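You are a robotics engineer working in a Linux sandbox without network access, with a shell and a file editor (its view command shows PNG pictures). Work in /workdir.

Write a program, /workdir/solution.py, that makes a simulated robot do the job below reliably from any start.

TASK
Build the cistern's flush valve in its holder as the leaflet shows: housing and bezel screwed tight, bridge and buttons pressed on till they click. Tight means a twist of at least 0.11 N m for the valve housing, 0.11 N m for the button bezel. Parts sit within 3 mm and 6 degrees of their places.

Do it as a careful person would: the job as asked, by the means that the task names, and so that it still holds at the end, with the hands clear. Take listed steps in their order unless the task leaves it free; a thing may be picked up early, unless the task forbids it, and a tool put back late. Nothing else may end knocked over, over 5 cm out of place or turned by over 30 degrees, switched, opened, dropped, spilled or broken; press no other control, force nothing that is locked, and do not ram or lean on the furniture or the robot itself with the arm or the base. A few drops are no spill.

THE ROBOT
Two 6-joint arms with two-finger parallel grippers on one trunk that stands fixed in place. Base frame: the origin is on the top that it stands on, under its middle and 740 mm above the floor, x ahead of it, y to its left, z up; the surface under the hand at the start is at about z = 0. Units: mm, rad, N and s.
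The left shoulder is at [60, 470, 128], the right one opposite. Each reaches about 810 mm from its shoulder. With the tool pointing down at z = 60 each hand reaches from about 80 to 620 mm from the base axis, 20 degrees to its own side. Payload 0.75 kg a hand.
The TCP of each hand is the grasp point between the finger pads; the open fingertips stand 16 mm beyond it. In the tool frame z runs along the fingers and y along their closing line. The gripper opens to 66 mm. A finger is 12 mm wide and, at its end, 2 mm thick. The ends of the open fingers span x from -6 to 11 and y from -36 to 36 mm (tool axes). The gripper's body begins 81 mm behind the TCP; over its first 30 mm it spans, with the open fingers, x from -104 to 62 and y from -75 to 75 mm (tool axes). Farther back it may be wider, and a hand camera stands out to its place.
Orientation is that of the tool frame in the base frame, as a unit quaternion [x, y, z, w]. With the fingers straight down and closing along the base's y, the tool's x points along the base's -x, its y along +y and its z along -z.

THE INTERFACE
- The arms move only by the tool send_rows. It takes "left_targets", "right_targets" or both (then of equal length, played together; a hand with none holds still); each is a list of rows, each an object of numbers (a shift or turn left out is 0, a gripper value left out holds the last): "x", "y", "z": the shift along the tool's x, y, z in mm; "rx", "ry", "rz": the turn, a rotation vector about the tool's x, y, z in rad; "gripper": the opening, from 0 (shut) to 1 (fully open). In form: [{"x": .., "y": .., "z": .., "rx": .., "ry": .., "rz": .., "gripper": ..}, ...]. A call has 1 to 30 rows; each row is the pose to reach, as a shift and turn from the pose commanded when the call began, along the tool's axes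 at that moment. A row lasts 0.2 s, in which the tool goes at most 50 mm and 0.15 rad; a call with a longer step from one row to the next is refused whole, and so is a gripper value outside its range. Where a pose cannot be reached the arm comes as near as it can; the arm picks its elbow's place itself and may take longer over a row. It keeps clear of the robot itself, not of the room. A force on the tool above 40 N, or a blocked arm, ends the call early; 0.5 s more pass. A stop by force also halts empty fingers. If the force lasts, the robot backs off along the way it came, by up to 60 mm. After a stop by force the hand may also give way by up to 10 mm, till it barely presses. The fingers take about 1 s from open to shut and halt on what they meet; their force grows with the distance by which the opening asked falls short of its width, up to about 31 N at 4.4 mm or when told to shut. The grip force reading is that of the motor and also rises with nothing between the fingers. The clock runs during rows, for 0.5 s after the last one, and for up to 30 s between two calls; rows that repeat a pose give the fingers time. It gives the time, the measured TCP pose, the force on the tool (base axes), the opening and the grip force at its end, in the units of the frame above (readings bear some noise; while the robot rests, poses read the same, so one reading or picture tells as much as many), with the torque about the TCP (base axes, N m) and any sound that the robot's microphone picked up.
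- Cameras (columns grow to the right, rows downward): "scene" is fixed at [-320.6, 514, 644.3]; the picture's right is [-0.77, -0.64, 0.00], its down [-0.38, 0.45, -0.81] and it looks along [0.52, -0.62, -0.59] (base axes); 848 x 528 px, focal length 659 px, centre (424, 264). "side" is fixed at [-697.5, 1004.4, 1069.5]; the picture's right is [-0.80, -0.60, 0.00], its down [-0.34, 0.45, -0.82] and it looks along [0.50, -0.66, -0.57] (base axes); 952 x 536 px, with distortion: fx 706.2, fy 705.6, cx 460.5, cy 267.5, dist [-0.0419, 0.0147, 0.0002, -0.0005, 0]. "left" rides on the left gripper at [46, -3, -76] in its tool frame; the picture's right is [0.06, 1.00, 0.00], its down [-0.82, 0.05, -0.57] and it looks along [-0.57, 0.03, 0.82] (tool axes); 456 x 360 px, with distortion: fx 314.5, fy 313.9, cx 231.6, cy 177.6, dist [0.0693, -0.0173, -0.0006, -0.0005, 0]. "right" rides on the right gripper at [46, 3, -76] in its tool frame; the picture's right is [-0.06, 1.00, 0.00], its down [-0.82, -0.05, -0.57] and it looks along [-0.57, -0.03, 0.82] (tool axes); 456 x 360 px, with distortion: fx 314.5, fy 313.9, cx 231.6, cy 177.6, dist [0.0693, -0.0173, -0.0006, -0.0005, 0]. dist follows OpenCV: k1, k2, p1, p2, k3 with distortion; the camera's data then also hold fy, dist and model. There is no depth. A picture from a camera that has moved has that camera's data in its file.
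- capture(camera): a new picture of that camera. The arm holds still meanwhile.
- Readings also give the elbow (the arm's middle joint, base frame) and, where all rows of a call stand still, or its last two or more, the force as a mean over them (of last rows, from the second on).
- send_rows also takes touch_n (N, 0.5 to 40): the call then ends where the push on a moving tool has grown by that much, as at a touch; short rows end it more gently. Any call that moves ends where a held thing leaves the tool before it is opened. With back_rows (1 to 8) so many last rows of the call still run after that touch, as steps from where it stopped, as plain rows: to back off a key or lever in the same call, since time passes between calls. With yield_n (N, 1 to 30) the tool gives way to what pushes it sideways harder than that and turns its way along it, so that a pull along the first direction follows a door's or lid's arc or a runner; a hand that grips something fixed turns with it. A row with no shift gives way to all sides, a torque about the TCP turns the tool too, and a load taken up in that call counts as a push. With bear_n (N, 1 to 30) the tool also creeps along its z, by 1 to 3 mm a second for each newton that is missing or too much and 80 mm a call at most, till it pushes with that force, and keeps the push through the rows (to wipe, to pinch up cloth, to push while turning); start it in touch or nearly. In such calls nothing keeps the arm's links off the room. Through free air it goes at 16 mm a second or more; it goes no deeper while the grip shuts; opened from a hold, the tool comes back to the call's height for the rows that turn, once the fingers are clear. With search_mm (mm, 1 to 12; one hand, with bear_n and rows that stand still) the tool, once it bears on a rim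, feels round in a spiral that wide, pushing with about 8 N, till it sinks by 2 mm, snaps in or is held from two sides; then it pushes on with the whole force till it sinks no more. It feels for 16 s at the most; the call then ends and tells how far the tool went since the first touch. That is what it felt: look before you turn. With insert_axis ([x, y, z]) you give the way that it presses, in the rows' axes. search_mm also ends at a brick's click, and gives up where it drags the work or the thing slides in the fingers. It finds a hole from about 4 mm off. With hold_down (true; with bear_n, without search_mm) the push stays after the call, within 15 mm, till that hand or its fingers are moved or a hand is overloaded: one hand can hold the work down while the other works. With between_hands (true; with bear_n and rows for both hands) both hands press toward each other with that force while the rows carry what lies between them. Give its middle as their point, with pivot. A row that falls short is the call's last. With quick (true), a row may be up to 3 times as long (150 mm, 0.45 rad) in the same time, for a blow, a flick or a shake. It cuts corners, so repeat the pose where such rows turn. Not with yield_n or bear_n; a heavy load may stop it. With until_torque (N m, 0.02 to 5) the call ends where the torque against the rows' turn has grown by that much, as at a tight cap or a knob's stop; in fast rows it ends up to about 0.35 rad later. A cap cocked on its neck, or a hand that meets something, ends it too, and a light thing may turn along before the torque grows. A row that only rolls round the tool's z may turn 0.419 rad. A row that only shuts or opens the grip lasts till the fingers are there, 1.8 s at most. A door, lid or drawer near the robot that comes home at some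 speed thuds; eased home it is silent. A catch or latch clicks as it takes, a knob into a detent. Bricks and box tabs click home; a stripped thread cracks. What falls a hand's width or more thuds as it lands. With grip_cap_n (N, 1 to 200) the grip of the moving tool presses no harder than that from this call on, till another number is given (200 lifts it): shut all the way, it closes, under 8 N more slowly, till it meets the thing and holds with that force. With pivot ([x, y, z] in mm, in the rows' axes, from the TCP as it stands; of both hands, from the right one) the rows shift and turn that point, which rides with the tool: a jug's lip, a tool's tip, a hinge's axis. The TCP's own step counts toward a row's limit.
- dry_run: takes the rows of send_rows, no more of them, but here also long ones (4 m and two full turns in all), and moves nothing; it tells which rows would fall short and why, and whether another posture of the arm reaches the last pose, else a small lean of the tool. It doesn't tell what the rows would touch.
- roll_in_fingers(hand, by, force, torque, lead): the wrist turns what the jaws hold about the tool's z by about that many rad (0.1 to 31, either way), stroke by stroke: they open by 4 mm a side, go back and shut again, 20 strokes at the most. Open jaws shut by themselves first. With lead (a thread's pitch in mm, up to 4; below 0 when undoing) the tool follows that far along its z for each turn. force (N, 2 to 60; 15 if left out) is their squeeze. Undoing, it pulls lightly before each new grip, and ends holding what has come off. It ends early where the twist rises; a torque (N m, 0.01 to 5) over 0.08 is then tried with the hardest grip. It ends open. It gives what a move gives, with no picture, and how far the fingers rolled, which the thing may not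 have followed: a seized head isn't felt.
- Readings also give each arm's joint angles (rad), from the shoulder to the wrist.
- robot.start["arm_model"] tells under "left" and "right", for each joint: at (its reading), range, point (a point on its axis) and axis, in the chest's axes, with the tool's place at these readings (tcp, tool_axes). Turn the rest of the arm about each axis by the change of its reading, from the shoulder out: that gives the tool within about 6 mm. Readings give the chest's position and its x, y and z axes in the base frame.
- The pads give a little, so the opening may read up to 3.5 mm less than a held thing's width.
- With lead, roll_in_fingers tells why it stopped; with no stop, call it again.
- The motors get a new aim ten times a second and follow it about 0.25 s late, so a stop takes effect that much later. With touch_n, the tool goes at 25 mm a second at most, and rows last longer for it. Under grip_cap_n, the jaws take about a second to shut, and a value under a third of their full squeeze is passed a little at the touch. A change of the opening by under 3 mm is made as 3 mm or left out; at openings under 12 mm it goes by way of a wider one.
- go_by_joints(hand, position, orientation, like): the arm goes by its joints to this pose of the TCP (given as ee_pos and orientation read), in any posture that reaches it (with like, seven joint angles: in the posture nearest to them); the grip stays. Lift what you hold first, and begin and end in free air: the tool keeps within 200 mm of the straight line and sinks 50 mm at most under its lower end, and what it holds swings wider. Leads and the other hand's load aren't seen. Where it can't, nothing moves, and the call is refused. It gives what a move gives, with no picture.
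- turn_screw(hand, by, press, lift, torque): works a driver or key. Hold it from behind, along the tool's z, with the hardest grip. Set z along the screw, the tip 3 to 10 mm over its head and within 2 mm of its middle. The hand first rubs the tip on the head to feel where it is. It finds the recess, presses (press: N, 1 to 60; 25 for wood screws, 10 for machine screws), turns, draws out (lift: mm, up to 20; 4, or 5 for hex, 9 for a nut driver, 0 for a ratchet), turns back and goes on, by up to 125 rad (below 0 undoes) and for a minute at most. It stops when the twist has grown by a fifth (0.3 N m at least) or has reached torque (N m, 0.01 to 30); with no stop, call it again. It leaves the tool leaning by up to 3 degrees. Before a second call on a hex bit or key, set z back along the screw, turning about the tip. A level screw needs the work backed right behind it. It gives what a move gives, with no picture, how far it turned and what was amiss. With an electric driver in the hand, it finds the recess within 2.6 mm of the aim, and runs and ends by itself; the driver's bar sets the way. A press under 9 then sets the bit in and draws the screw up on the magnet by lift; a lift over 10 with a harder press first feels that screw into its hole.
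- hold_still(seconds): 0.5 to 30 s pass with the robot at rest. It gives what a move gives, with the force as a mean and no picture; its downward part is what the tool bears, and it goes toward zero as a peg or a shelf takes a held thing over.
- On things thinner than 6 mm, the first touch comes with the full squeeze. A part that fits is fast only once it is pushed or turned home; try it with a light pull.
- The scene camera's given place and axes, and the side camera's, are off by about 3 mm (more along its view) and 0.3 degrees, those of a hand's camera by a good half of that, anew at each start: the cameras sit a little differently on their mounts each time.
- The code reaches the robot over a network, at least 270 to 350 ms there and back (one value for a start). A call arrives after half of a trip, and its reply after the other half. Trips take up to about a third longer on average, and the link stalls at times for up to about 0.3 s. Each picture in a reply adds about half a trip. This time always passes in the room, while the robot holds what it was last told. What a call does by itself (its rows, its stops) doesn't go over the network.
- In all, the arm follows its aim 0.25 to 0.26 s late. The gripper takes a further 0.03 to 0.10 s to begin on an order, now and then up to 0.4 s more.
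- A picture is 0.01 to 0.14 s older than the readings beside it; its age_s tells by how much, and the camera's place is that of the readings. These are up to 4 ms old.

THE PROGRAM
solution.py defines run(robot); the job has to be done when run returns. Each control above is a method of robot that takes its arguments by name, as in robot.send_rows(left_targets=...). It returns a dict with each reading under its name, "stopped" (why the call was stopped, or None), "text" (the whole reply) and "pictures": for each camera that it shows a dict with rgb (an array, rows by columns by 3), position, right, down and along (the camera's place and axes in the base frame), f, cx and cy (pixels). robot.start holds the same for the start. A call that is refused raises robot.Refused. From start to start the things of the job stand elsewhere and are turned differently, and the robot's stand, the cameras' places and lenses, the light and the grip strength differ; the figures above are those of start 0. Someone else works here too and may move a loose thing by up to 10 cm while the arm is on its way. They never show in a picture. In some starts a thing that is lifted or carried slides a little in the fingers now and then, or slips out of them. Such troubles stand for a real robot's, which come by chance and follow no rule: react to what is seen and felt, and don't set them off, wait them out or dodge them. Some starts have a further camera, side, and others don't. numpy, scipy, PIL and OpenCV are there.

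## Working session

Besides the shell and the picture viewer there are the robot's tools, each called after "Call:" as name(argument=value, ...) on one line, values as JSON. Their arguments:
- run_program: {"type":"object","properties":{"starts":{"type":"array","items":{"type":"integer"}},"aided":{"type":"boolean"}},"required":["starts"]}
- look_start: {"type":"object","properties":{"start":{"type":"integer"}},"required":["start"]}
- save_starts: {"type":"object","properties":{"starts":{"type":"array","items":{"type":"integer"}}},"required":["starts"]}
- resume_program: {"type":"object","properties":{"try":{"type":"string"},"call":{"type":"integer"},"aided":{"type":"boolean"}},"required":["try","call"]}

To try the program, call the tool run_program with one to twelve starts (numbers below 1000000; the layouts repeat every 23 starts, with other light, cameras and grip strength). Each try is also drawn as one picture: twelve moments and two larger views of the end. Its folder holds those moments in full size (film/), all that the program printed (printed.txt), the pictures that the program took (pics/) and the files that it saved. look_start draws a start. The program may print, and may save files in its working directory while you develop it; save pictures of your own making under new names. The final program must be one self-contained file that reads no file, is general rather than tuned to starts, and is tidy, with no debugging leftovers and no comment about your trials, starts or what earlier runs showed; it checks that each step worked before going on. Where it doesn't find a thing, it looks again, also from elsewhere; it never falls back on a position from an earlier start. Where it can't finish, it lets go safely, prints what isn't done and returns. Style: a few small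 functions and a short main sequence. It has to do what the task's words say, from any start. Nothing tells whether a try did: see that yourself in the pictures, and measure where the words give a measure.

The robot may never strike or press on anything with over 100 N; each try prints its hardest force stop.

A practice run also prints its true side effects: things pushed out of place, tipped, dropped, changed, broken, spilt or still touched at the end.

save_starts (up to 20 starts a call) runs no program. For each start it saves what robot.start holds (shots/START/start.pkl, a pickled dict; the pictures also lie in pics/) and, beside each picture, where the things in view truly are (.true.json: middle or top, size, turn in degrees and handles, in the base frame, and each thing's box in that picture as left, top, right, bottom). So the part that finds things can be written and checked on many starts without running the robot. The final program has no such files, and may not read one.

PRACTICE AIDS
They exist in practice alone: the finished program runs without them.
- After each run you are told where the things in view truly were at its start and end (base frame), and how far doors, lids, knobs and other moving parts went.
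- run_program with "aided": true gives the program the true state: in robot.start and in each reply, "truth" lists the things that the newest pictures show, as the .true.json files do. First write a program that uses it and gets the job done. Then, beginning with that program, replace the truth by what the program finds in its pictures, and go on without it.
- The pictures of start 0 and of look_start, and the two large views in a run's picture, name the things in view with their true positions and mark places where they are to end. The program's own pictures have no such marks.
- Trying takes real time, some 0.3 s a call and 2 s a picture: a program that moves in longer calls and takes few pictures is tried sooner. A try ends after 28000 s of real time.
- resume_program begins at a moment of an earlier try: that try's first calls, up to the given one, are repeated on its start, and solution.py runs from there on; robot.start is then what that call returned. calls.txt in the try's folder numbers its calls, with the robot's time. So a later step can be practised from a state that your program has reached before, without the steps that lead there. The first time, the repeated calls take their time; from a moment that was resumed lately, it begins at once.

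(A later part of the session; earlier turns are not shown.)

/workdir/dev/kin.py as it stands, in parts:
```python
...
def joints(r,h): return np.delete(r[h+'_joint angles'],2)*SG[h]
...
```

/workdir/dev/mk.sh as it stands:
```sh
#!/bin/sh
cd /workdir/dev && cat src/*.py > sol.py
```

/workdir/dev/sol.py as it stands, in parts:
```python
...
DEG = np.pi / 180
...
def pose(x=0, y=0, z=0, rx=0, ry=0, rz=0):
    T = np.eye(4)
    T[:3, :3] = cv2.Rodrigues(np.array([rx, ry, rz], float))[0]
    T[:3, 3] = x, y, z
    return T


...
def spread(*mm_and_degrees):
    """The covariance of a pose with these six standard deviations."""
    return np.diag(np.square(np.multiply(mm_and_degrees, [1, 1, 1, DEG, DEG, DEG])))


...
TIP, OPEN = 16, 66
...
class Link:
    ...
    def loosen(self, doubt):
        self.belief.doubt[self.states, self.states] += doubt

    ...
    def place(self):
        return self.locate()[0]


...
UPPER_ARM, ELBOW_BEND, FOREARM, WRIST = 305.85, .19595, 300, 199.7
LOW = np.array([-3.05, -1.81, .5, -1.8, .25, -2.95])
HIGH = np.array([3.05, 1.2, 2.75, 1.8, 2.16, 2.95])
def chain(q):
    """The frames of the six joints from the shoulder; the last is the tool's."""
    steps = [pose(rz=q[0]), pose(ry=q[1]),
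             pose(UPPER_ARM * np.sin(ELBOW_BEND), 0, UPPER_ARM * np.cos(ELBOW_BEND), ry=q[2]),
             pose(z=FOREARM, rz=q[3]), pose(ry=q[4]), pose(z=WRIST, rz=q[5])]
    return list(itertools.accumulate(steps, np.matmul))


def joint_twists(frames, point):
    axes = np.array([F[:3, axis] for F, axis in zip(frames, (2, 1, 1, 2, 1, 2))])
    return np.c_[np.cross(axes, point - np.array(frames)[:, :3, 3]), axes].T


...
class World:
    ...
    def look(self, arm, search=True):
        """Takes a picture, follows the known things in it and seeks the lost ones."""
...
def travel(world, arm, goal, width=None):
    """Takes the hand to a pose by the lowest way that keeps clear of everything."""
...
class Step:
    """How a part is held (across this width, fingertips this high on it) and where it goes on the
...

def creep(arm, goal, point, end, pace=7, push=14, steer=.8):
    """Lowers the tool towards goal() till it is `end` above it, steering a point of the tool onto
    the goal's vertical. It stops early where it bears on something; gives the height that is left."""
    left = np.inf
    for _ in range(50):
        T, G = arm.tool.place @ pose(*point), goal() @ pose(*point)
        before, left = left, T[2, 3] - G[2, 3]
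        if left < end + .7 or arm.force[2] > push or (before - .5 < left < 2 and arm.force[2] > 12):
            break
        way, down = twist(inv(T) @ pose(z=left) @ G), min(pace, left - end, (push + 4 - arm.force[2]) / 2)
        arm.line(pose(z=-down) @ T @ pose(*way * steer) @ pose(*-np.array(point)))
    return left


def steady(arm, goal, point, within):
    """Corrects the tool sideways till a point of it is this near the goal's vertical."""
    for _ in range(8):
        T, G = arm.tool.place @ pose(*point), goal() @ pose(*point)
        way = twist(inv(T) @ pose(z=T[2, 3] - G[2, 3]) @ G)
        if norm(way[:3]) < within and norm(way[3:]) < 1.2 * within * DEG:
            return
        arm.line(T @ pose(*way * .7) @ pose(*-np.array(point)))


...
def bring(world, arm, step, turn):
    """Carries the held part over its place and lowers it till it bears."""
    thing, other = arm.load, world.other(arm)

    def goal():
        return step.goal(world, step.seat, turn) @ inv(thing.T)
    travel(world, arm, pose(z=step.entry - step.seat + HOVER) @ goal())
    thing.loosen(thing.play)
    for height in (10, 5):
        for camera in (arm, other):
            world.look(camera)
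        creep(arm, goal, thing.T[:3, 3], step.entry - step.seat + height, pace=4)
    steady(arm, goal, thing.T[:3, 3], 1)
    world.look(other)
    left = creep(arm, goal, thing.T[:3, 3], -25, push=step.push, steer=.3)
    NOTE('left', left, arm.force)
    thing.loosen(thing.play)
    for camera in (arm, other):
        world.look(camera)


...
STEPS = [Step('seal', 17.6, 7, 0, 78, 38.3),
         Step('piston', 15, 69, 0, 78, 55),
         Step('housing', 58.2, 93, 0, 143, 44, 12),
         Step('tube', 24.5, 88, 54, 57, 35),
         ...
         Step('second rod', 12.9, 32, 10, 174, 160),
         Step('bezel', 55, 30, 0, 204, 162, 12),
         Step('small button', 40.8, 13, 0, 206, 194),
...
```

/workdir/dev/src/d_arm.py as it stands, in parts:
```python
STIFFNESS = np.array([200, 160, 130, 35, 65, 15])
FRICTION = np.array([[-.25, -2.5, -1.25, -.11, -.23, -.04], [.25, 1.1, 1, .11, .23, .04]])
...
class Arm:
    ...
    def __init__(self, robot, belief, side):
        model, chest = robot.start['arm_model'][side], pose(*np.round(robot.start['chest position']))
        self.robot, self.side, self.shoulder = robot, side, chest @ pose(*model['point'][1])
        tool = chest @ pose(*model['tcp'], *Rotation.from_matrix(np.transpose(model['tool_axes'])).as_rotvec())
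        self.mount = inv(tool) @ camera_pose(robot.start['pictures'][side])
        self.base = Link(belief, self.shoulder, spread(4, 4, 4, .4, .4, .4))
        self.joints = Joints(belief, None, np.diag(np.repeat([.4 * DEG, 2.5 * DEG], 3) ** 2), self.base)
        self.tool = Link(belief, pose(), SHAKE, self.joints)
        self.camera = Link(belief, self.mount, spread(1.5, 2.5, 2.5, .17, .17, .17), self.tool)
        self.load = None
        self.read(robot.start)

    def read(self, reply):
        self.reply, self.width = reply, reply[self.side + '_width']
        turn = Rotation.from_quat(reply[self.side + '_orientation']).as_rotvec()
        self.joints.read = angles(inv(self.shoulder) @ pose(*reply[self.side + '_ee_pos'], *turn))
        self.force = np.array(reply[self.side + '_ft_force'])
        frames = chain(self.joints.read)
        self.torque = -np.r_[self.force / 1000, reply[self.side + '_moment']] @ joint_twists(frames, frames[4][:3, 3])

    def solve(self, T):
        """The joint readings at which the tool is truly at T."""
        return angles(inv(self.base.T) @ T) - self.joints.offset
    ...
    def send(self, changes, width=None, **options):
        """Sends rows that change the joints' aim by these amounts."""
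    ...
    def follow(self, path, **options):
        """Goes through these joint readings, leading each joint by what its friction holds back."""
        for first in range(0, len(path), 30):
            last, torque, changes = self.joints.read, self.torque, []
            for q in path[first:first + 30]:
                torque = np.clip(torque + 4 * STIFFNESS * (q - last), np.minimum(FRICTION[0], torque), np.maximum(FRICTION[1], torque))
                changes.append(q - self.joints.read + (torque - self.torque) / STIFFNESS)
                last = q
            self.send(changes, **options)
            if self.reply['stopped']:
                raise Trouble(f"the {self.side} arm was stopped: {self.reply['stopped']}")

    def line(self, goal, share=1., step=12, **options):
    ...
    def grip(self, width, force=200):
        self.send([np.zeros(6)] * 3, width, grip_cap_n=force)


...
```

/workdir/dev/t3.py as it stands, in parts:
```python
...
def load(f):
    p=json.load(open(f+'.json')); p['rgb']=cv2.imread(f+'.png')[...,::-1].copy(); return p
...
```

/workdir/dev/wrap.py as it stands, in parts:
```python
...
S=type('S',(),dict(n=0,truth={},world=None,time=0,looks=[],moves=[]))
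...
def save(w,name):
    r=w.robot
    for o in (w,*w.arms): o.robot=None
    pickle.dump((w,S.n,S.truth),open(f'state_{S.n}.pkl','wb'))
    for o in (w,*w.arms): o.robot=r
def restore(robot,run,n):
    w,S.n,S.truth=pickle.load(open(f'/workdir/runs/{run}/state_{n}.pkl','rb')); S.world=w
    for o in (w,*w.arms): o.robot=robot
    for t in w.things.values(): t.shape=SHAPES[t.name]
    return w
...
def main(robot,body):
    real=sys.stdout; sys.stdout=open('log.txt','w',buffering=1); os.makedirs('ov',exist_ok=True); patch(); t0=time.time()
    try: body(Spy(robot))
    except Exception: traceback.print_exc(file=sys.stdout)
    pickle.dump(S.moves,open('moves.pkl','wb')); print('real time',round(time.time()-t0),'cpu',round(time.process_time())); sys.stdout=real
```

```bash
cd /workdir; cat > dev/lg.sh <<'E'
#!/bin/sh
# compact log: drops fine moves in free air and trace lines of helpers
grep -v -E '> (creep|steady|travel|watch|choose_grip|take|grasp|survey)| mv [0-9]+ . [0-9]+ (tip| F)' /workdir/runs/$1*/log.txt | sed -E 's/ +/ /g; s/ M \[[^]]* ([-0-9.]+)\]/ M\1/; s/\{.grip_cap_n.: 200\}//' | cut -c1-190
E
sh dev/lg.sh 011
```

```text
> fit piston #81 t=0
 chosen ['left', 0, 220, 10]
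 look 83 l piston loose 0.49/1.0/2 [-141.0 -146.0 -0.1 -0.2 -0.0 89.6] true[-141 -147] z[0 88] tilt 0 yaw -13 
 look 89 l piston loose 0.53/1.0/1 [-141.0 -146.0 0.0 -0.2 0.0 89.6] true[-141 -147] z[0 88] tilt 0 yaw -13 
 look 94 l piston loose 0.45/0.9/1 [-141.1 -146.0 0.1 -0.3 0.0 89.6] true[-141 -147] z[0 88] tilt 0 yaw -13 
 mv 96 l 10 part[-140.9 -147.6 46.1 -0.4 0.3 -50.3] F [-0.2 -1.3 -7.2] M-0.01 w 14.4 
 look 97 l piston held 0.48/0.7/1 [-140.5 -147.2 46.9 -0.8 0.2 -50.3] grip[-0.3 0.4 1.3 0.3 -0.0] true[-141 -148] z[46 135] tilt 1 yaw -13 
 > bring piston #97 t=194
 mv 98 l 30 part[-1.6 0.5 90.2 1.0 0.3 10.2] F [2.9 -19.0 3.1] M0.03 w 14.4 
 look 99 l piston held 0.58/0.7/0 [-1.9 0.6 90.6 1.1 0.3 10.2] grip[-0.7 0.3 1.7 0.3 0.1] true[-0 1] z[88 178] tilt 1 yaw 47 
 look 100 r piston held 0.55/0.9/2 [-1.7 0.6 89.7 1.3 0.3 10.2] grip[-0.6 0.4 1.1 0.3 0.2] true[-0 1] z[88 178] tilt 1 yaw 47 
 mv 101 l 3 part[-1.9 0.2 86.9 0.3 0.2 9.9] F [2.8 -18.6 2.8] M0.02 w 14.4 
 look 102 l piston held 0.57/0.7/1 [-1.7 0.4 87.1 0.2 0.2 10.0] grip[-0.6 0.3 1.2 0.2 0.2] true[-1 1] z[86 175] tilt 0 yaw 47 
 look 103 r piston held 0.57/0.9/1 [-1.6 0.4 86.9 0.2 0.2 10.0] grip[-0.6 0.4 1.2 0.3 0.2] true[-1 1] z[86 175] tilt 0 yaw 47 
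 mv 104 l 3 part[-1.4 0.1 83.4 0.2 -0.1 9.9] F [-0.2 -1.4 -1.2] M0.00 w 14.4 
 mv 105 l 3 part[1.9 0.5 83.3 -0.5 -0.2 9.9] F [0.3 -4.4 0.7] M0.00 w 14.4 
 mv 106 l 3 part[1.8 -1.1 85.3 -0.4 0.1 10.3] F [-0.6 10.0 -3.2] M0.02 w 14.4 
 mv 107 l 3 part[0.3 0.8 87.9 -0.1 -0.3 10.2] F [-1.3 14.2 -4.3] M0.00 w 14.4 
 look 108 r piston held 0.56/0.9/1 [0.2 0.9 87.7 -0.1 -0.3 10.2] grip[-0.6 0.4 1.1 0.3 0.2] true[-0 1] z[87 175] tilt 0 yaw 47 
 mv 109 l 3 part[0.9 1.0 80.0 -0.1 -0.3 10.2] F [0.0 -2.8 3.7] M0.01 w 14.4 
 mv 110 l 3 part[-0.1 -0.3 72.4 0.2 0.1 9.7] F [0.8 -1.8 4.6] M-0.01 w 14.4 
 mv 111 l 3 part[-0.0 -0.2 64.7 0.3 0.0 10.0] F [-0.9 -0.8 4.2] M0.00 w 14.4 
 mv 112 l 3 part[-0.6 -0.3 57.4 0.3 0.0 10.0] F [-1.0 -2.1 4.5] M0.00 w 14.4 
 mv 113 l 3 part[2.0 0.1 56.8 -0.8 0.3 10.1] F [0.2 -6.7 14.7] M0.02 w 14.4 
 mv 114 l 3 part[3.8 0.8 56.7 -1.4 -0.1 10.1] F [0.3 -6.0 19.4] M0.03 w 14.4 
 NOTE left [1.72] [0.30 -6.00 19.40]
 look 115 l piston held 0.58/0.7/2 [-0.2 -0.2 57.4 1.5 0.6 10.1] grip[-4.7 0.2 1.8 0.2 3.2] true[1 0] z[55 145] tilt 2 yaw 46 | low bezel:0.19 
 look 116 r piston held 0.57/0.9/1 [-0.1 -0.2 56.8 1.6 0.6 10.1] grip[-4.7 0.2 1.4 0.2 3.3] true[1 0] z[55 145] tilt 2 yaw 46 
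 > let_go piston #116 t=222
 look 121 l piston set 0.64/0.8/2 [-0.3 -0.3 57.9 -0.1 0.1 10.1] true[-0 0] z[56 144] tilt 0 yaw 46 
 look 122 r piston set 0.62/1.0/2 [-0.2 -0.2 56.7 0.0 0.0 10.1] true[-0 0] z[56 144] tilt 0 yaw 46 
> fit housing #122 t=231
 chosen ['left', 0, 270, 10]
 look 125 l housing loose 0.75/0.9/2 [-264.0 -54.4 0.5 -0.1 -0.0 89.6] true[-264 -55] z[0 110] tilt 0 yaw -2 
 look 132 l housing loose 0.69/0.9/1 [-263.9 -54.5 0.3 -0.1 -0.0 89.6] true[-264 -55] z[0 110] tilt 0 yaw -2 
 look 136 l housing loose 0.65/0.9/1 [-263.9 -54.6 0.2 -0.1 -0.0 89.6] true[-264 -55] z[0 110] tilt 0 yaw -2 
 mv 138 l 10 part[-260.8 -55.2 48.2 -1.2 -0.0 0.0] F [0.8 -1.6 -6.8] M0.02 w 56.6 
 look 139 l housing held 0.59/0.8/0 [-261.5 -54.9 48.3 -1.1 -0.1 -0.1] grip[0.0 0.2 0.1 0.1 -0.0] true[-263 -56] z[48 159] tilt 1 yaw -2 
 > bring housing #139 t=260
 mv 140 l 22 part[0.7 0.8 153.4 1.2 0.3 10.0] F [3.4 -25.2 10.0] M-0.03 w 56.6 
 look 141 l housing held 0.62/0.8/0 [0.9 0.8 153.5 1.2 0.3 10.1] grip[-0.0 0.2 0.1 0.1 0.0] true[2 1] z[153 265] tilt 1 yaw 8 
 look 142 r housing held 0.51/0.9/3 [0.4 0.8 154.3 1.2 0.3 10.1] grip[-0.0 0.2 0.3 0.1 -0.0] true[2 1] z[153 265] tilt 1 yaw 8 
 mv 143 l 3 part[-2.7 1.5 148.7 0.9 -0.1 10.3] F [3.3 -23.8 9.4] M-0.04 w 56.6 
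 look 144 l housing held 0.61/0.8/1 [-2.5 1.7 148.6 0.9 -0.1 10.3] grip[-0.0 0.2 0.2 0.1 -0.0] true[-1 1] z[148 259] tilt 1 yaw 8 
 look 145 r housing held 0.53/0.9/1 [-2.7 1.6 148.9 0.9 -0.1 10.3] grip[-0.0 0.2 0.2 0.1 -0.0] true[-1 1] z[148 259] tilt 1 yaw 8 
 mv 146 l 3 part[-1.5 -2.3 145.4 0.5 0.6 9.9] F [3.5 -23.2 9.2] M0.06 w 56.6 
 mv 147 l 3 part[-1.2 -0.6 143.9 0.1 -0.0 9.5] F [1.8 -18.4 5.6] M-0.04 w 56.6 
 mv 148 l 3 part[-0.6 -0.9 145.5 -0.0 -0.0 9.5] F [-0.6 8.0 -7.9] M-0.02 w 56.6 
 mv 149 l 3 part[-0.6 -0.5 146.9 -0.1 -0.1 10.0] F [-2.3 11.6 -4.8] M-0.05 w 56.6 
 look 150 r housing held 0.50/0.9/1 [-0.6 -0.5 147.3 -0.1 -0.1 10.0] grip[-0.0 0.2 0.2 0.1 -0.0] true[-0 -1] z[147 257] tilt 0 yaw 8 
 mv 151 l 3 part[-0.5 -1.2 137.6 0.4 0.1 10.0] F [4.2 -22.3 8.2] M0.02 w 56.6 
 mv 152 l 3 part[-1.2 -0.9 132.6 0.3 0.0 10.1] F [1.7 -22.3 8.4] M0.03 w 56.6 
 mv 153 l 3 part[-1.7 -0.9 128.8 0.4 0.1 10.1] F [3.2 -22.1 7.9] M0.02 w 56.6 
 mv 154 l 3 part[-2.9 0.0 122.9 0.8 0.1 10.2] F [2.2 -20.9 6.3] M0.04 w 56.6 
 mv 155 l 3 part[-2.5 0.3 117.3 0.7 -0.0 10.2] F [2.6 -20.1 6.7] M0.02 w 56.6 
 mv 156 l 3 part[-3.6 -0.1 109.7 0.8 0.1 10.0] F [2.2 -21.6 5.8] M-0.02 w 56.6 
 mv 157 l 3 part[-3.1 -0.1 105.3 0.7 0.2 10.1] F [3.1 -19.3 5.1] M0.01 w 56.6 
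 mv 158 l 3 part[-2.3 0.1 98.7 0.6 0.1 10.1] F [2.1 -16.4 3.4] M-0.03 w 56.6 
 mv 159 l 3 part[-5.1 -0.6 90.4 1.0 0.2 9.8] F [2.7 -19.9 4.8] M0.01 w 56.6 
 mv 160 l 3 part[-3.5 -0.0 86.5 0.8 0.1 9.9] F [1.6 -16.6 4.8] M-0.01 w 56.6 
 mv 161 l 3 part[-1.9 -0.1 78.4 0.4 0.1 9.9] F [2.5 -18.1 3.9] M0.01 w 56.6 
 mv 162 l 3 part[-3.0 -0.2 71.0 0.5 0.1 9.9] F [3.5 -18.9 3.0] M-0.03 w 56.6 
 mv 163 l 3 part[-2.7 -0.3 63.6 0.4 0.1 9.9] F [4.1 -18.3 3.1] M-0.01 w 56.6 
 mv 164 l 3 part[-3.4 -1.1 59.0 0.6 0.1 10.3] F [2.8 -13.9 3.3] M-0.03 w 56.6 
 mv 165 l 3 part[-2.5 -1.0 50.1 0.4 0.1 10.0] F [2.1 -13.6 2.3] M0.02 w 56.6 
 mv 166 l 3 part[-1.9 -0.5 44.7 0.1 0.0 10.0] F [-0.2 -5.9 5.6] M0.02 w 56.6 
 mv 167 l 3 part[-0.2 -0.1 44.5 -0.3 -0.1 10.0] F [0.6 -7.6 14.7] M0.02 w 56.6 
 NOTE left [0.48] [0.60 -7.60 14.70]
 look 168 l housing held - [-0.4 -0.3 44.6 -0.2 -0.0 9.9] grip[-0.0 0.2 0.2 0.1 -0.0] true[1 0] z[44 154] tilt 0 yaw 7 | low pisto:0.33 bezel:0.27 
 look 169 r housing held 0.55/0.7/1 [0.5 -0.4 44.7 -0.9 0.0 9.9] grip[0.8 0.0 0.4 -0.1 -0.6] true[1 0] z[44 154] tilt 0 yaw 7 | low pisto:0.20 
 > let_go housing #169 t=302
 look 174 l housing set - [0.5 -0.4 44.7 -0.9 0.0 9.9] true[-0 0] z[44 154] tilt 0 yaw 6 | low pisto:0.28 
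 look 175 r housing set 0.59/0.8/0 [0.5 -0.3 44.3 -1.0 0.1 9.9] true[-0 0] z[44 154] tilt 0 yaw 6 | low pisto:0.18 
real time 153 cpu 15
```

```bash
cd /workdir/dev; cat > an4.py <<'E'
import sys
from common import *
from sol import *
np.set_printoptions(precision=2,suppress=True,linewidth=220)
M=pickle.load(open(sys.argv[1]+'/moves.pkl','rb'))
for n,side,q0,t0,c,q1,t1,want,st in M:
    if int(sys.argv[2])<=n<=int(sys.argv[3]) and want is not None:
        J=joint_twists(chain(q0),chain(q0)[-1][:3,3])[:3]
        print(n,st[:2],'q3 %.2f'%q1[2],'want',((want-q0)/DEG)[[1,2,4]],'sent',(c/DEG)[[1,2,4]],'got',((q1-q0)/DEG)[[1,2,4]],'t1',t1[[1,2,4]],'err',J@(q1-want))
E
python3 an4.py ../runs/011_start0 140 167
```

```text
140 tr q3 0.64 want [ 57.3  -91.41  35.22] sent [ 56.96 -90.26  34.78] got [ 59.08 -92.9   36.2 ] t1 [-3.9  -0.3  -0.29] err [ 0.45 -4.34  1.  ]
143 cr q3 0.73 want [-2.36  4.3  -2.96] sent [-2.36  4.88 -2.96] got [-2.52  5.39 -3.22] t1 [-3.64  0.08 -0.28] err [ 1.11  1.36 -3.86]
146 cr q3 0.77 want [-0.72  1.37 -1.36] sent [-0.72  1.77 -1.36] got [-0.77  1.95 -1.5 ] t1 [-3.48  0.24 -0.28] err [-1.46  0.46 -2.42]
147 st q3 0.79 want [-0.25  0.41 -0.55] sent [-0.25  0.75 -0.55] got [-0.7   1.48 -1.2 ] t1 [-3.4  -0.08 -0.1 ] err [-0.31  0.72 -1.55]
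148 st q3 0.79 want [ 0.13 -0.22 -0.  ] sent [ 0.65 -0.73 -0.02] got [ 0.06 -0.41  0.19] t1 [-0.99 -1.37  0.19] err [-0.75  0.36  1.6 ]
149 st q3 0.78 want [ 0.2  -0.33  0.16] sent [ 0.95 -0.33  0.19] got [ 0.04 -0.36  0.24] t1 [ 1.51 -0.37 -0.05] err [-0.46  0.56  1.51]
151 cr q3 0.82 want [-0.53  2.27 -1.71] sent [-1.96  2.87 -1.86] got [-0.07  2.   -1.44] t1 [-3.52  0.29 -0.27] err [-0.42 -0.68 -2.51]
152 cr q3 0.85 want [-0.43  1.49 -1.17] sent [-0.43  1.8  -1.17] got [-0.72  2.19 -1.55] t1 [-3.19  0.57 -0.26] err [-0.19  0.71 -1.1 ]
153 cr q3 0.88 want [-0.29  1.21 -1.02] sent [-0.29  1.4  -1.02] got [-0.29  1.22 -0.85] t1 [-3.37  0.52 -0.28] err [-0.07  0.6  -0.01]
154 cr q3 0.90 want [-0.27  1.23 -1.07] sent [-0.27  1.44 -1.07] got [-0.05  1.23 -0.78] t1 [-3.6   0.27 -0.28] err [ 0.69  0.7  -1.87]
155 cr q3 0.93 want [-0.38  1.55 -1.41] sent [-0.38  1.87 -1.41] got [-0.31  1.59 -1.37] t1 [-3.06  0.6  -0.26] err [ 0.15  0.13 -0.78]
156 cr q3 0.97 want [-0.33  1.43 -1.31] sent [-0.33  1.61 -1.31] got [-0.55  2.36 -1.73] t1 [-3.79  0.43 -0.3 ] err [-0.1   1.25 -2.95]
157 cr q3 0.99 want [-0.24  1.36 -1.36] sent [-0.24  1.61 -1.36] got [-0.16  1.11 -1.03] t1 [-3.36  0.48 -0.24] err [0.11 0.36 0.67]
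158 cr q3 1.01 want [-0.23  1.41 -1.39] sent [-0.23  1.64 -1.39] got [-0.11  1.44 -1.42] t1 [-3.27  0.15 -0.31] err [ 0.15 -0.17 -1.17]
159 cr q3 1.05 want [-0.24  1.59 -1.54] sent [-0.24  1.97 -1.54] got [-0.39  2.22 -1.42] t1 [-3.38  0.68 -0.27] err [-0.42  2.37 -2.02]
160 cr q3 1.06 want [-0.12  1.26 -1.44] sent [-0.12  1.4  -1.44] got [ 0.02  0.71 -0.98] t1 [-2.41  0.82 -0.28] err [ 0.32 -0.2   1.66]
161 cr q3 1.09 want [-0.13  1.28 -1.38] sent [-0.17  1.36 -1.38] got [-0.17  1.82 -1.97] t1 [-3.13  0.67 -0.29] err [-0.05 -0.36 -2.52]
162 cr q3 1.12 want [-0.08  1.28 -1.33] sent [-0.08  1.42 -1.33] got [-0.19  1.71 -1.44] t1 [-3.63  0.57 -0.25] err [ 0.02  1.19 -1.36]
163 cr q3 1.15 want [ 0.    1.23 -1.4 ] sent [ 0.03  1.42 -1.4 ] got [-0.05  1.5  -1.53] t1 [-3.29  0.77 -0.23] err [-0.18  0.47 -0.92]
164 cr q3 1.16 want [ 0.05  1.14 -1.33] sent [ 0.27  1.24 -1.33] got [ 0.04  0.82 -0.69] t1 [-2.07  0.83 -0.27] err [-0.85  0.99  1.84]
165 cr q3 1.19 want [ 0.07  1.1  -1.35] sent [ 0.34  1.17 -1.35] got [-0.01  1.7  -1.93] t1 [-2.29  0.69 -0.23] err [-0.08  0.21 -2.47]
166 cr q3 1.21 want [ 0.14  1.08 -1.33] sent [ 0.72  1.22 -1.33] got [-0.06  1.13 -1.31] t1 [ 1.03  1.46 -0.34] err [0.07 0.37 1.44]
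167 cr q3 1.22 want [ 0.18  0.71 -0.93] sent [ 0.2   0.71 -0.93] got [-0.09  0.18 -0.5 ] t1 [ 4.85  4.09 -0.48] err [-0.04 -0.47  5.  ]
```

```bash
cd /workdir/dev; python3 - <<'E'
p='src/d_arm.py'; s=open(p).read()
old=s[s.index("        for first in range(0, len(path), 30):"):s.index("            if self.reply['stopped']:")]
new='''        for first in range(0, len(path), 30):
            way, torque, changes = [self.joints.read, *path[first:first + 30]], self.torque, []
            low = np.where(self.sliding < -.3 * DEG, torque, np.minimum(FRICTION[0], torque))
            high = np.where(self.sliding > .3 * DEG, torque, np.maximum(FRICTION[1], torque))
            for last, q in itertools.pairwise(way):
                torque = np.clip(torque + 4 * STIFFNESS * (q - last), low, high)
                changes.append(q - way[0] + (torque - self.torque) / STIFFNESS)
            self.send(changes, **options)
            self.sliding = self.joints.read - way[-4:][0]
'''
s=s.replace(old,new)
s=s.replace("        self.load = None\n        self.read","        self.load, self.sliding = None, np.zeros(6)\n        self.read")
s=s.replace("frames[4][:3, 3])\n","frames[4][:3, 3])\n        levers = np.maximum(-joint_twists(frames, frames[-1][:3, 3])[2], 200) / 1000\n        self.push = ((self.torque - FRICTION[1]) / levers)[1:3].max()\n")
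open(p,'w').write(s)
p='src/c_filter.py'; s=open(p).read()
s=s.replace("-1.81, .5, -1.8","-1.81, .62, -1.8"); open(p,'w').write(s)
p='src/g_steps.py'; s=open(p).read()
s=s.replace("push=14, steer=.8","push=6").replace("way * steer","way * .7").replace(", steer=.3","")
s=s.replace("arm.force[2] > push or (before - .5 < left < 2 and arm.force[2] > 12)","arm.push > push or (before - .7 < left < 2 and arm.push > 6)")
s=s.replace("(push + 4 - arm.force[2]) / 2)","(32 - arm.push) / 2)").replace("push=33","push=28")
s=s.replace("143, 44, 12)","144, 44.3, 6)").replace("162, 12)","162, 6)").replace("Step('piston', 15, 69, 0, 78, 55)","Step('piston', 15, 69, 0, 78, 56.5)")
open(p,'w').write(s)
E
sh mk.sh; cat > ../solution.py <<'E'
import sys; sys.path.insert(0,'/workdir/dev')
import wrap, sol
from sol import *
def body(robot):
    w=wrap.restore(robot,'011_start0',175); wrap.S.part='housing'
    for a in w.arms: a.sliding=np.zeros(6); a.push=0
    arm=w.arms[0]; th=w.things['housing']
    def goal(): return w.things['outlet'].place@pose(0,0,th.T[2,3]+95+TIP,rz=50*DEG)@pose(ry=np.pi)
    sol.travel(w,arm,pose(z=25)@goal(),OPEN)
    sol.steady(arm,goal,(0,0,TIP),1.2); sol.creep(arm,goal,(0,0,TIP),0)
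    for k in range(12):
        sol.steady(arm,goal,(0,0,TIP),1.2)
        arm.grip(0,8); done=0
        for j in range(3):
            arm.send([np.r_[0,0,0,0,0,a] for a in (.15,.3,.45,.58)],until_torque=.25); done+=.58
            if abs(arm.torque[5])>.22 or arm.reply['stopped']: print(arm.reply['text']); break
        else:
            arm.grip(OPEN); w.look(w.arms[1]); th.loosen(spread(.2,.2,2,.3,.3,.1))
            arm.send([np.r_[0,0,0,0,0,-done*(i+1)/6] for i in range(6)]); continue
        break
    w.look(w.arms[1])
    wrap.save(w,'end')
def run(robot):
    wrap.main(robot, body)
E
```

```text
(no output)
```

Call:
resume_program(try="011_start0", call=175, aided=true)

```text
start 0: the program ran to its end; ended at 411 s after 59 calls; force stops 0; side effects: ut flush housing is still touched; picture: runs/012_start0/film.png
truly, at the start (base frame, mm): rubber seal middle [89.0, 183.0, 9.0], turned -86.0 degrees; valve piston middle [-16.0, 140.0, 44.0], turned -103.0 degrees; overflow tube middle [170.0, -242.0, 63.0], turned -90.0 degrees; float middle [198.0, 109.0, 18.0], turned -89.0 degrees; stop collar middle [167.0, 282.0, 7.0], turned -62.0 degrees; push rod middle [170.0, -152.0, 30.0], turned -90.0 degrees; push rod middle [170.0, -192.0, 30.0], turned -90.0 degrees; valve housing middle [76.0, 263.0, 55.0], turned -92.0 degrees; valve bridge middle [71.0, -193.0, 17.0], turned -82.0 degrees; button bezel middle [244.0, -350.0, 22.0], turned -86.0 degrees; large flush button middle [-43.0, -236.0, 11.0], turned -56.0 degrees; small flush button middle [162.0, -386.0, 11.0], turned -129.0 degrees; leaflet middle [452.0, 127.0, 133.0], turned -74.0 degrees; valve outlet middle [130.0, -6.0, 81.0], turned -90.0 degrees
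truly, at the end (base frame, mm): rubber seal middle [131.0, -1.0, 47.0], turned -30.0 degrees; valve piston middle [131.0, 0.0, 100.0], turned -48.0 degrees; overflow tube middle [170.0, -242.0, 63.0], turned -90.0 degrees; float middle [198.0, 109.0, 18.0], turned -89.0 degrees; stop collar middle [167.0, 282.0, 7.0], turned -62.0 degrees; push rod middle [170.0, -152.0, 30.0], turned -90.0 degrees; push rod middle [170.0, -192.0, 30.0], turned -90.0 degrees; valve housing middle [131.0, 0.0, 93.0], turned -86.0 degrees; valve bridge middle [71.0, -193.0, 17.0], turned -82.0 degrees; button bezel middle [244.0, -350.0, 22.0], turned -86.0 degrees; large flush button middle [-43.0, -236.0, 11.0], turned -56.0 degrees; small flush button middle [162.0, -386.0, 11.0], turned -129.0 degrees; valve outlet middle [131.0, -6.0, 81.0], turned -94.0 degrees; leaflet middle [452.0, 127.0, 133.0], turned -74.0 degrees
```

```bash
cd /workdir; grep -v '>' runs/012_start0/log.txt | sed -E 's/ +/ /g; s/ M \[[^]]* ([-0-9.]+)\]/ M\1/; s/\{.*\}//' | cut -c1-200; python3 - <<'E'
import pickle,numpy as np
M=pickle.load(open('runs/012_start0/moves.pkl','rb'))
print([(m[0],round(m[5][5]-m[2][5],2),round(m[6][5],2)) for m in M if abs(m[4][5])>.3].__repr__().replace('np.float64',''))
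E
```

```text
 mv 176 l 8 tip[-1.5 -1.7 116.4] F [2.6 -19.0 2.4] M-0.04 w 66.1 
 mv 177 l 3 tip[-0.8 -2.6 109.5] F [2.9 -19.1 3.9] M0.06 w 66.1 
 mv 178 l 3 tip[-0.1 -2.4 102.7] F [2.3 -16.9 3.3] M-0.03 w 66.1 
 mv 179 l 3 tip[-1.2 -2.1 94.5] F [2.2 -14.6 2.6] M-0.02 w 66.1 
 mv 180 l 3 tip[-1.4 -2.2 94.2] F [0.9 -9.5 0.0] M0.02 w 57.4 
 mv 181 l 4 tip[-3.0 -0.5 94.3] F [1.3 -6.6 -0.5] M0.04 w 57.4 
 mv 182 l 4 tip[-2.4 1.3 93.9] F [1.3 -9.8 -0.6] M0.06 w 57.4 
 mv 183 l 4 tip[-1.6 2.6 94.1] F [0.7 0.3 0.3] M0.02 w 57.4 
 mv 184 l 3 tip[-2.0 2.6 94.1] F [-0.2 3.1 -4.8] M-0.03 w 66.1 
 look 185 r housing set 0.54/0.7/1 [0.5 -0.2 44.1 -1.0 0.1 9.9] true[1 -0] z[43 153] tilt 0 yaw -88 | low pisto:0.24 
 mv 186 l 6 tip[-2.1 -2.0 94.0] F [0.4 -4.0 -3.0] M0.00 w 66.1 
 mv 187 l 3 tip[-0.6 -1.7 94.0] F [1.3 -11.1 0.5] M0.01 w 66.1 
 mv 188 l 3 tip[-0.4 -1.3 94.0] F [1.7 -15.3 3.0] M0.03 w 57.0 
 mv 189 l 4 tip[-1.6 -0.1 94.0] F [0.7 -10.8 0.2] M0.03 w 57.0 
 mv 190 l 4 tip[-1.8 1.0 93.9] F [1.2 -8.9 -0.1] M0.07 w 57.0 
 mv 191 l 4 tip[-0.1 1.3 93.4] F [3.4 -16.2 2.5] M0.08 w 56.6 
 mv 192 l 3 tip[-1.1 1.3 93.4] F [0.0 3.7 -5.4] M0.01 w 65.7 
 look 193 r housing set 0.50/0.7/1 [0.5 -0.2 43.0 -0.9 0.1 9.9] true[1 -0] z[43 153] tilt 0 yaw 173 | low pisto:0.32 
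 mv 194 l 6 tip[-1.4 -2.9 94.5] F [0.3 -1.2 -3.8] M-0.04 w 65.7 
 mv 195 l 3 tip[-1.2 -2.5 95.0] F [2.4 -13.1 1.3] M0.01 w 57.0 
 mv 196 l 4 tip[-2.2 -0.9 95.1] F [-0.6 -1.5 0.4] M0.06 w 57.0 
 mv 197 l 4 tip[-2.0 0.7 94.3] F [0.2 -8.4 -0.1] M0.06 w 57.0 
 mv 198 l 4 tip[-1.0 1.3 94.2] F [-0.6 4.7 -1.0] M-0.02 w 57.0 
 mv 199 l 3 tip[-0.8 1.2 94.3] F [0.1 -2.9 -3.6] M0.03 w 66.1 
 look 200 r housing set 0.57/0.7/1 [0.5 -0.2 42.3 -0.9 -0.1 9.9] true[1 1] z[42 152] tilt 0 yaw 73 | low pisto:0.24 
 mv 201 l 6 tip[-0.4 -2.8 95.7] F [1.0 -11.4 -1.5] M-0.02 w 66.1 
 mv 202 l 3 tip[-0.9 -1.9 95.8] F [0.7 -12.1 -1.2] M0.01 w 66.1 
 mv 203 l 3 tip[-1.5 -1.6 95.6] F [0.6 -1.4 -0.2] M0.01 w 57.4 
 mv 204 l 4 tip[-2.1 0.1 95.5] F [0.1 -10.7 0.4] M0.02 w 57.4 
 mv 205 l 4 tip[-2.4 1.7 95.6] F [-0.2 0.9 0.8] M0.05 w 57.4 
 mv 206 l 4 tip[-0.8 2.4 95.8] F [0.8 -5.2 -0.3] M0.04 w 57.4 
 mv 207 l 3 tip[-1.3 2.5 95.9] F [0.3 -1.0 -2.7] M0.02 w 66.1 
 look 208 r housing set 0.57/0.7/1 [0.5 -0.1 41.4 -0.8 0.1 9.9] true[-0 -0] z[41 151] tilt 0 yaw -26 | low pisto:0.30 
 mv 209 l 6 tip[-1.5 -1.9 97.1] F [1.3 -14.4 2.1] M0.01 w 66.1 
 mv 210 l 3 tip[-1.3 -1.7 97.1] F [0.8 -4.3 -0.2] M-0.01 w 56.6 
 mv 211 l 4 tip[-2.2 -0.4 96.8] F [0.0 -4.6 0.2] M-0.01 w 56.6 
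 mv 212 l 4 tip[-2.0 0.8 96.6] F [1.0 -5.1 1.0] M0.06 w 56.6 
 mv 213 l 4 tip[-1.5 2.0 96.6] F [2.1 -14.0 0.7] M0.04 w 56.6 
 mv 214 l 3 tip[-2.3 2.1 96.3] F [-0.4 2.0 -5.5] M0.04 w 65.7 
 look 215 r housing set 0.55/0.7/0 [0.5 -0.1 40.6 -0.9 0.1 9.9] true[1 -0] z[40 150] tilt 0 yaw -124 | low pisto:0.34 
 mv 216 l 6 tip[-1.2 -1.5 97.9] F [0.7 -3.9 -2.2] M0.00 w 65.7 
 mv 217 l 3 tip[-2.0 -1.9 97.9] F [-1.0 6.1 -0.5] M-0.03 w 57.4 
 mv 218 l 4 tip[-1.8 -0.1 97.7] F [0.5 -5.0 -0.1] M0.05 w 57.4 
 mv 219 l 4 tip[-2.8 1.0 97.6] F [0.1 -0.6 -1.0] M0.04 w 57.4 
 mv 220 l 4 tip[-1.8 2.4 97.2] F [1.6 -7.7 0.3] M0.07 w 57.4 
 mv 221 l 3 tip[-1.9 2.6 98.4] F [-0.8 5.0 -5.5] M0.01 w 66.1 
 look 222 r housing set 0.60/0.7/1 [0.5 -0.1 39.8 -0.9 0.0 9.9] true[1 -0] z[39 149] tilt 0 yaw 136 | low pisto:0.20 
 mv 223 l 6 tip[-0.7 -1.9 99.0] F [1.3 -7.5 -1.1] M-0.02 w 66.1 
 mv 224 l 3 tip[-1.2 -1.6 98.7] F [0.4 0.4 0.1] M0.03 w 56.6 
 mv 225 l 4 tip[-1.4 -0.6 98.5] F [2.4 -13.3 1.6] M0.01 w 56.6 
 mv 226 l 4 tip[-2.0 1.0 98.5] F [0.7 -7.3 -1.1] M-0.01 w 56.6 
 mv 227 l 4 tip[-0.9 1.5 98.5] F [0.7 -0.5 -0.2] M0.01 w 56.6 
 mv 228 l 3 tip[-1.0 2.0 98.5] F [1.9 -8.0 0.2] M0.00 w 65.7 
 look 229 r housing set 0.60/0.7/1 [0.4 -0.1 39.0 -1.0 -0.1 9.9] true[-0 -0] z[38 148] tilt 0 yaw 36 | low pisto:0.27 
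 mv 230 l 6 tip[-1.4 -2.1 100.0] F [0.9 -2.8 -1.9] M0.03 w 65.7 
 mv 231 l 3 tip[-0.3 -1.8 100.1] F [0.4 -4.0 -0.3] M-0.01 w 57.4 
 mv 232 l 4 tip[-0.9 -0.3 100.1] F [1.0 -13.4 0.9] M0.17 w 56.6 
 mv 233 l 4 tip[-1.4 1.3 100.1] F [0.3 -6.7 3.1] M0.34 w 57.0 
time_s: 410.3
left_ee_pos: [129.4, -3.9, 154.5]
left_orientation: [0.773, 0.635, 0.001, 0.007]
left_ft_force: [0.3, -6.7, 3.1]
left_moment: [0.27, 0.13, 0.34]
left_width: 57.0
left_finger_force: 7.7
left_joint angles: [1.429, 0.424, 0.0, 1.222, -0.009, 1.485, -0.337]
left_elbow: [85.0, 293.8, 377.0]
right_ee_pos: [109.5, -186.1, 206.6]
right_orientation: [-0.641, 0.707, 0.179, 0.239]
right_ft_force: [0.9, 2.8, -3.2]
right_moment: [0.16, -0.13, 0.0]
right_width: 66.1
right_finger_force: 0.0
right_joint angles: [1.41, -0.611, 0.0, 2.304, -0.024, 0.845, -0.051]
right_elbow: [40.2, -591.9, 408.1]
left joints allow a turn about the tool's z of: [2.618, -3.316]
chest position: [0.1, 0.1, 128.2]
chest axes: [[1.0, 0.0, 0.0], [0.0, 1.0, 0.0], [0.0, 0.0, 1.0]]
 look 234 r housing set 0.59/0.8/1 [0.5 -0.0 38.6 -0.9 0.1 9.9] true[-0 -0] z[38 148] tilt 0 yaw 8 | low pisto:0.27 
real time 158 cpu 5
[(176, (-0.72), (-0.04)), (181, (0.57), (0.04)), (182, (0.58), (0.06)), (183, (0.58), (0.02)), (186, (-1.73), (0.0)), (189, (0.57), (0.03)), (190, (0.58), (0.07)), (191, (0.58), (0.08)), (194, (-1.73), (-0.04)), (196, (0.57), (0.06)), (197, (0.58), (0.06)), (198, (0.58), (-0.02)), (201, (-1.73), (-0.02)), (204, (0.57), (0.02)), (205, (0.58), (0.05)), (206, (0.58), (0.04)), (209, (-1.73), (0.01)), (211, (0.57), (-0.01)), (212, (0.58), (0.06)), (213, (0.57), (0.04)), (216, (-1.73), (0.0)), (218, (0.57), (0.05)), (219, (0.58), (0.04)), (220, (0.58), (0.07)), (223, (-1.73), (-0.02)), (225, (0.57), (0.01)), (226, (0.58), (-0.01)), (227, (0.58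), (0.01)), (230, (-1.73), (0.03)), (232, (0.56), (0.17)), (233, (0.56), (0.34))]
```

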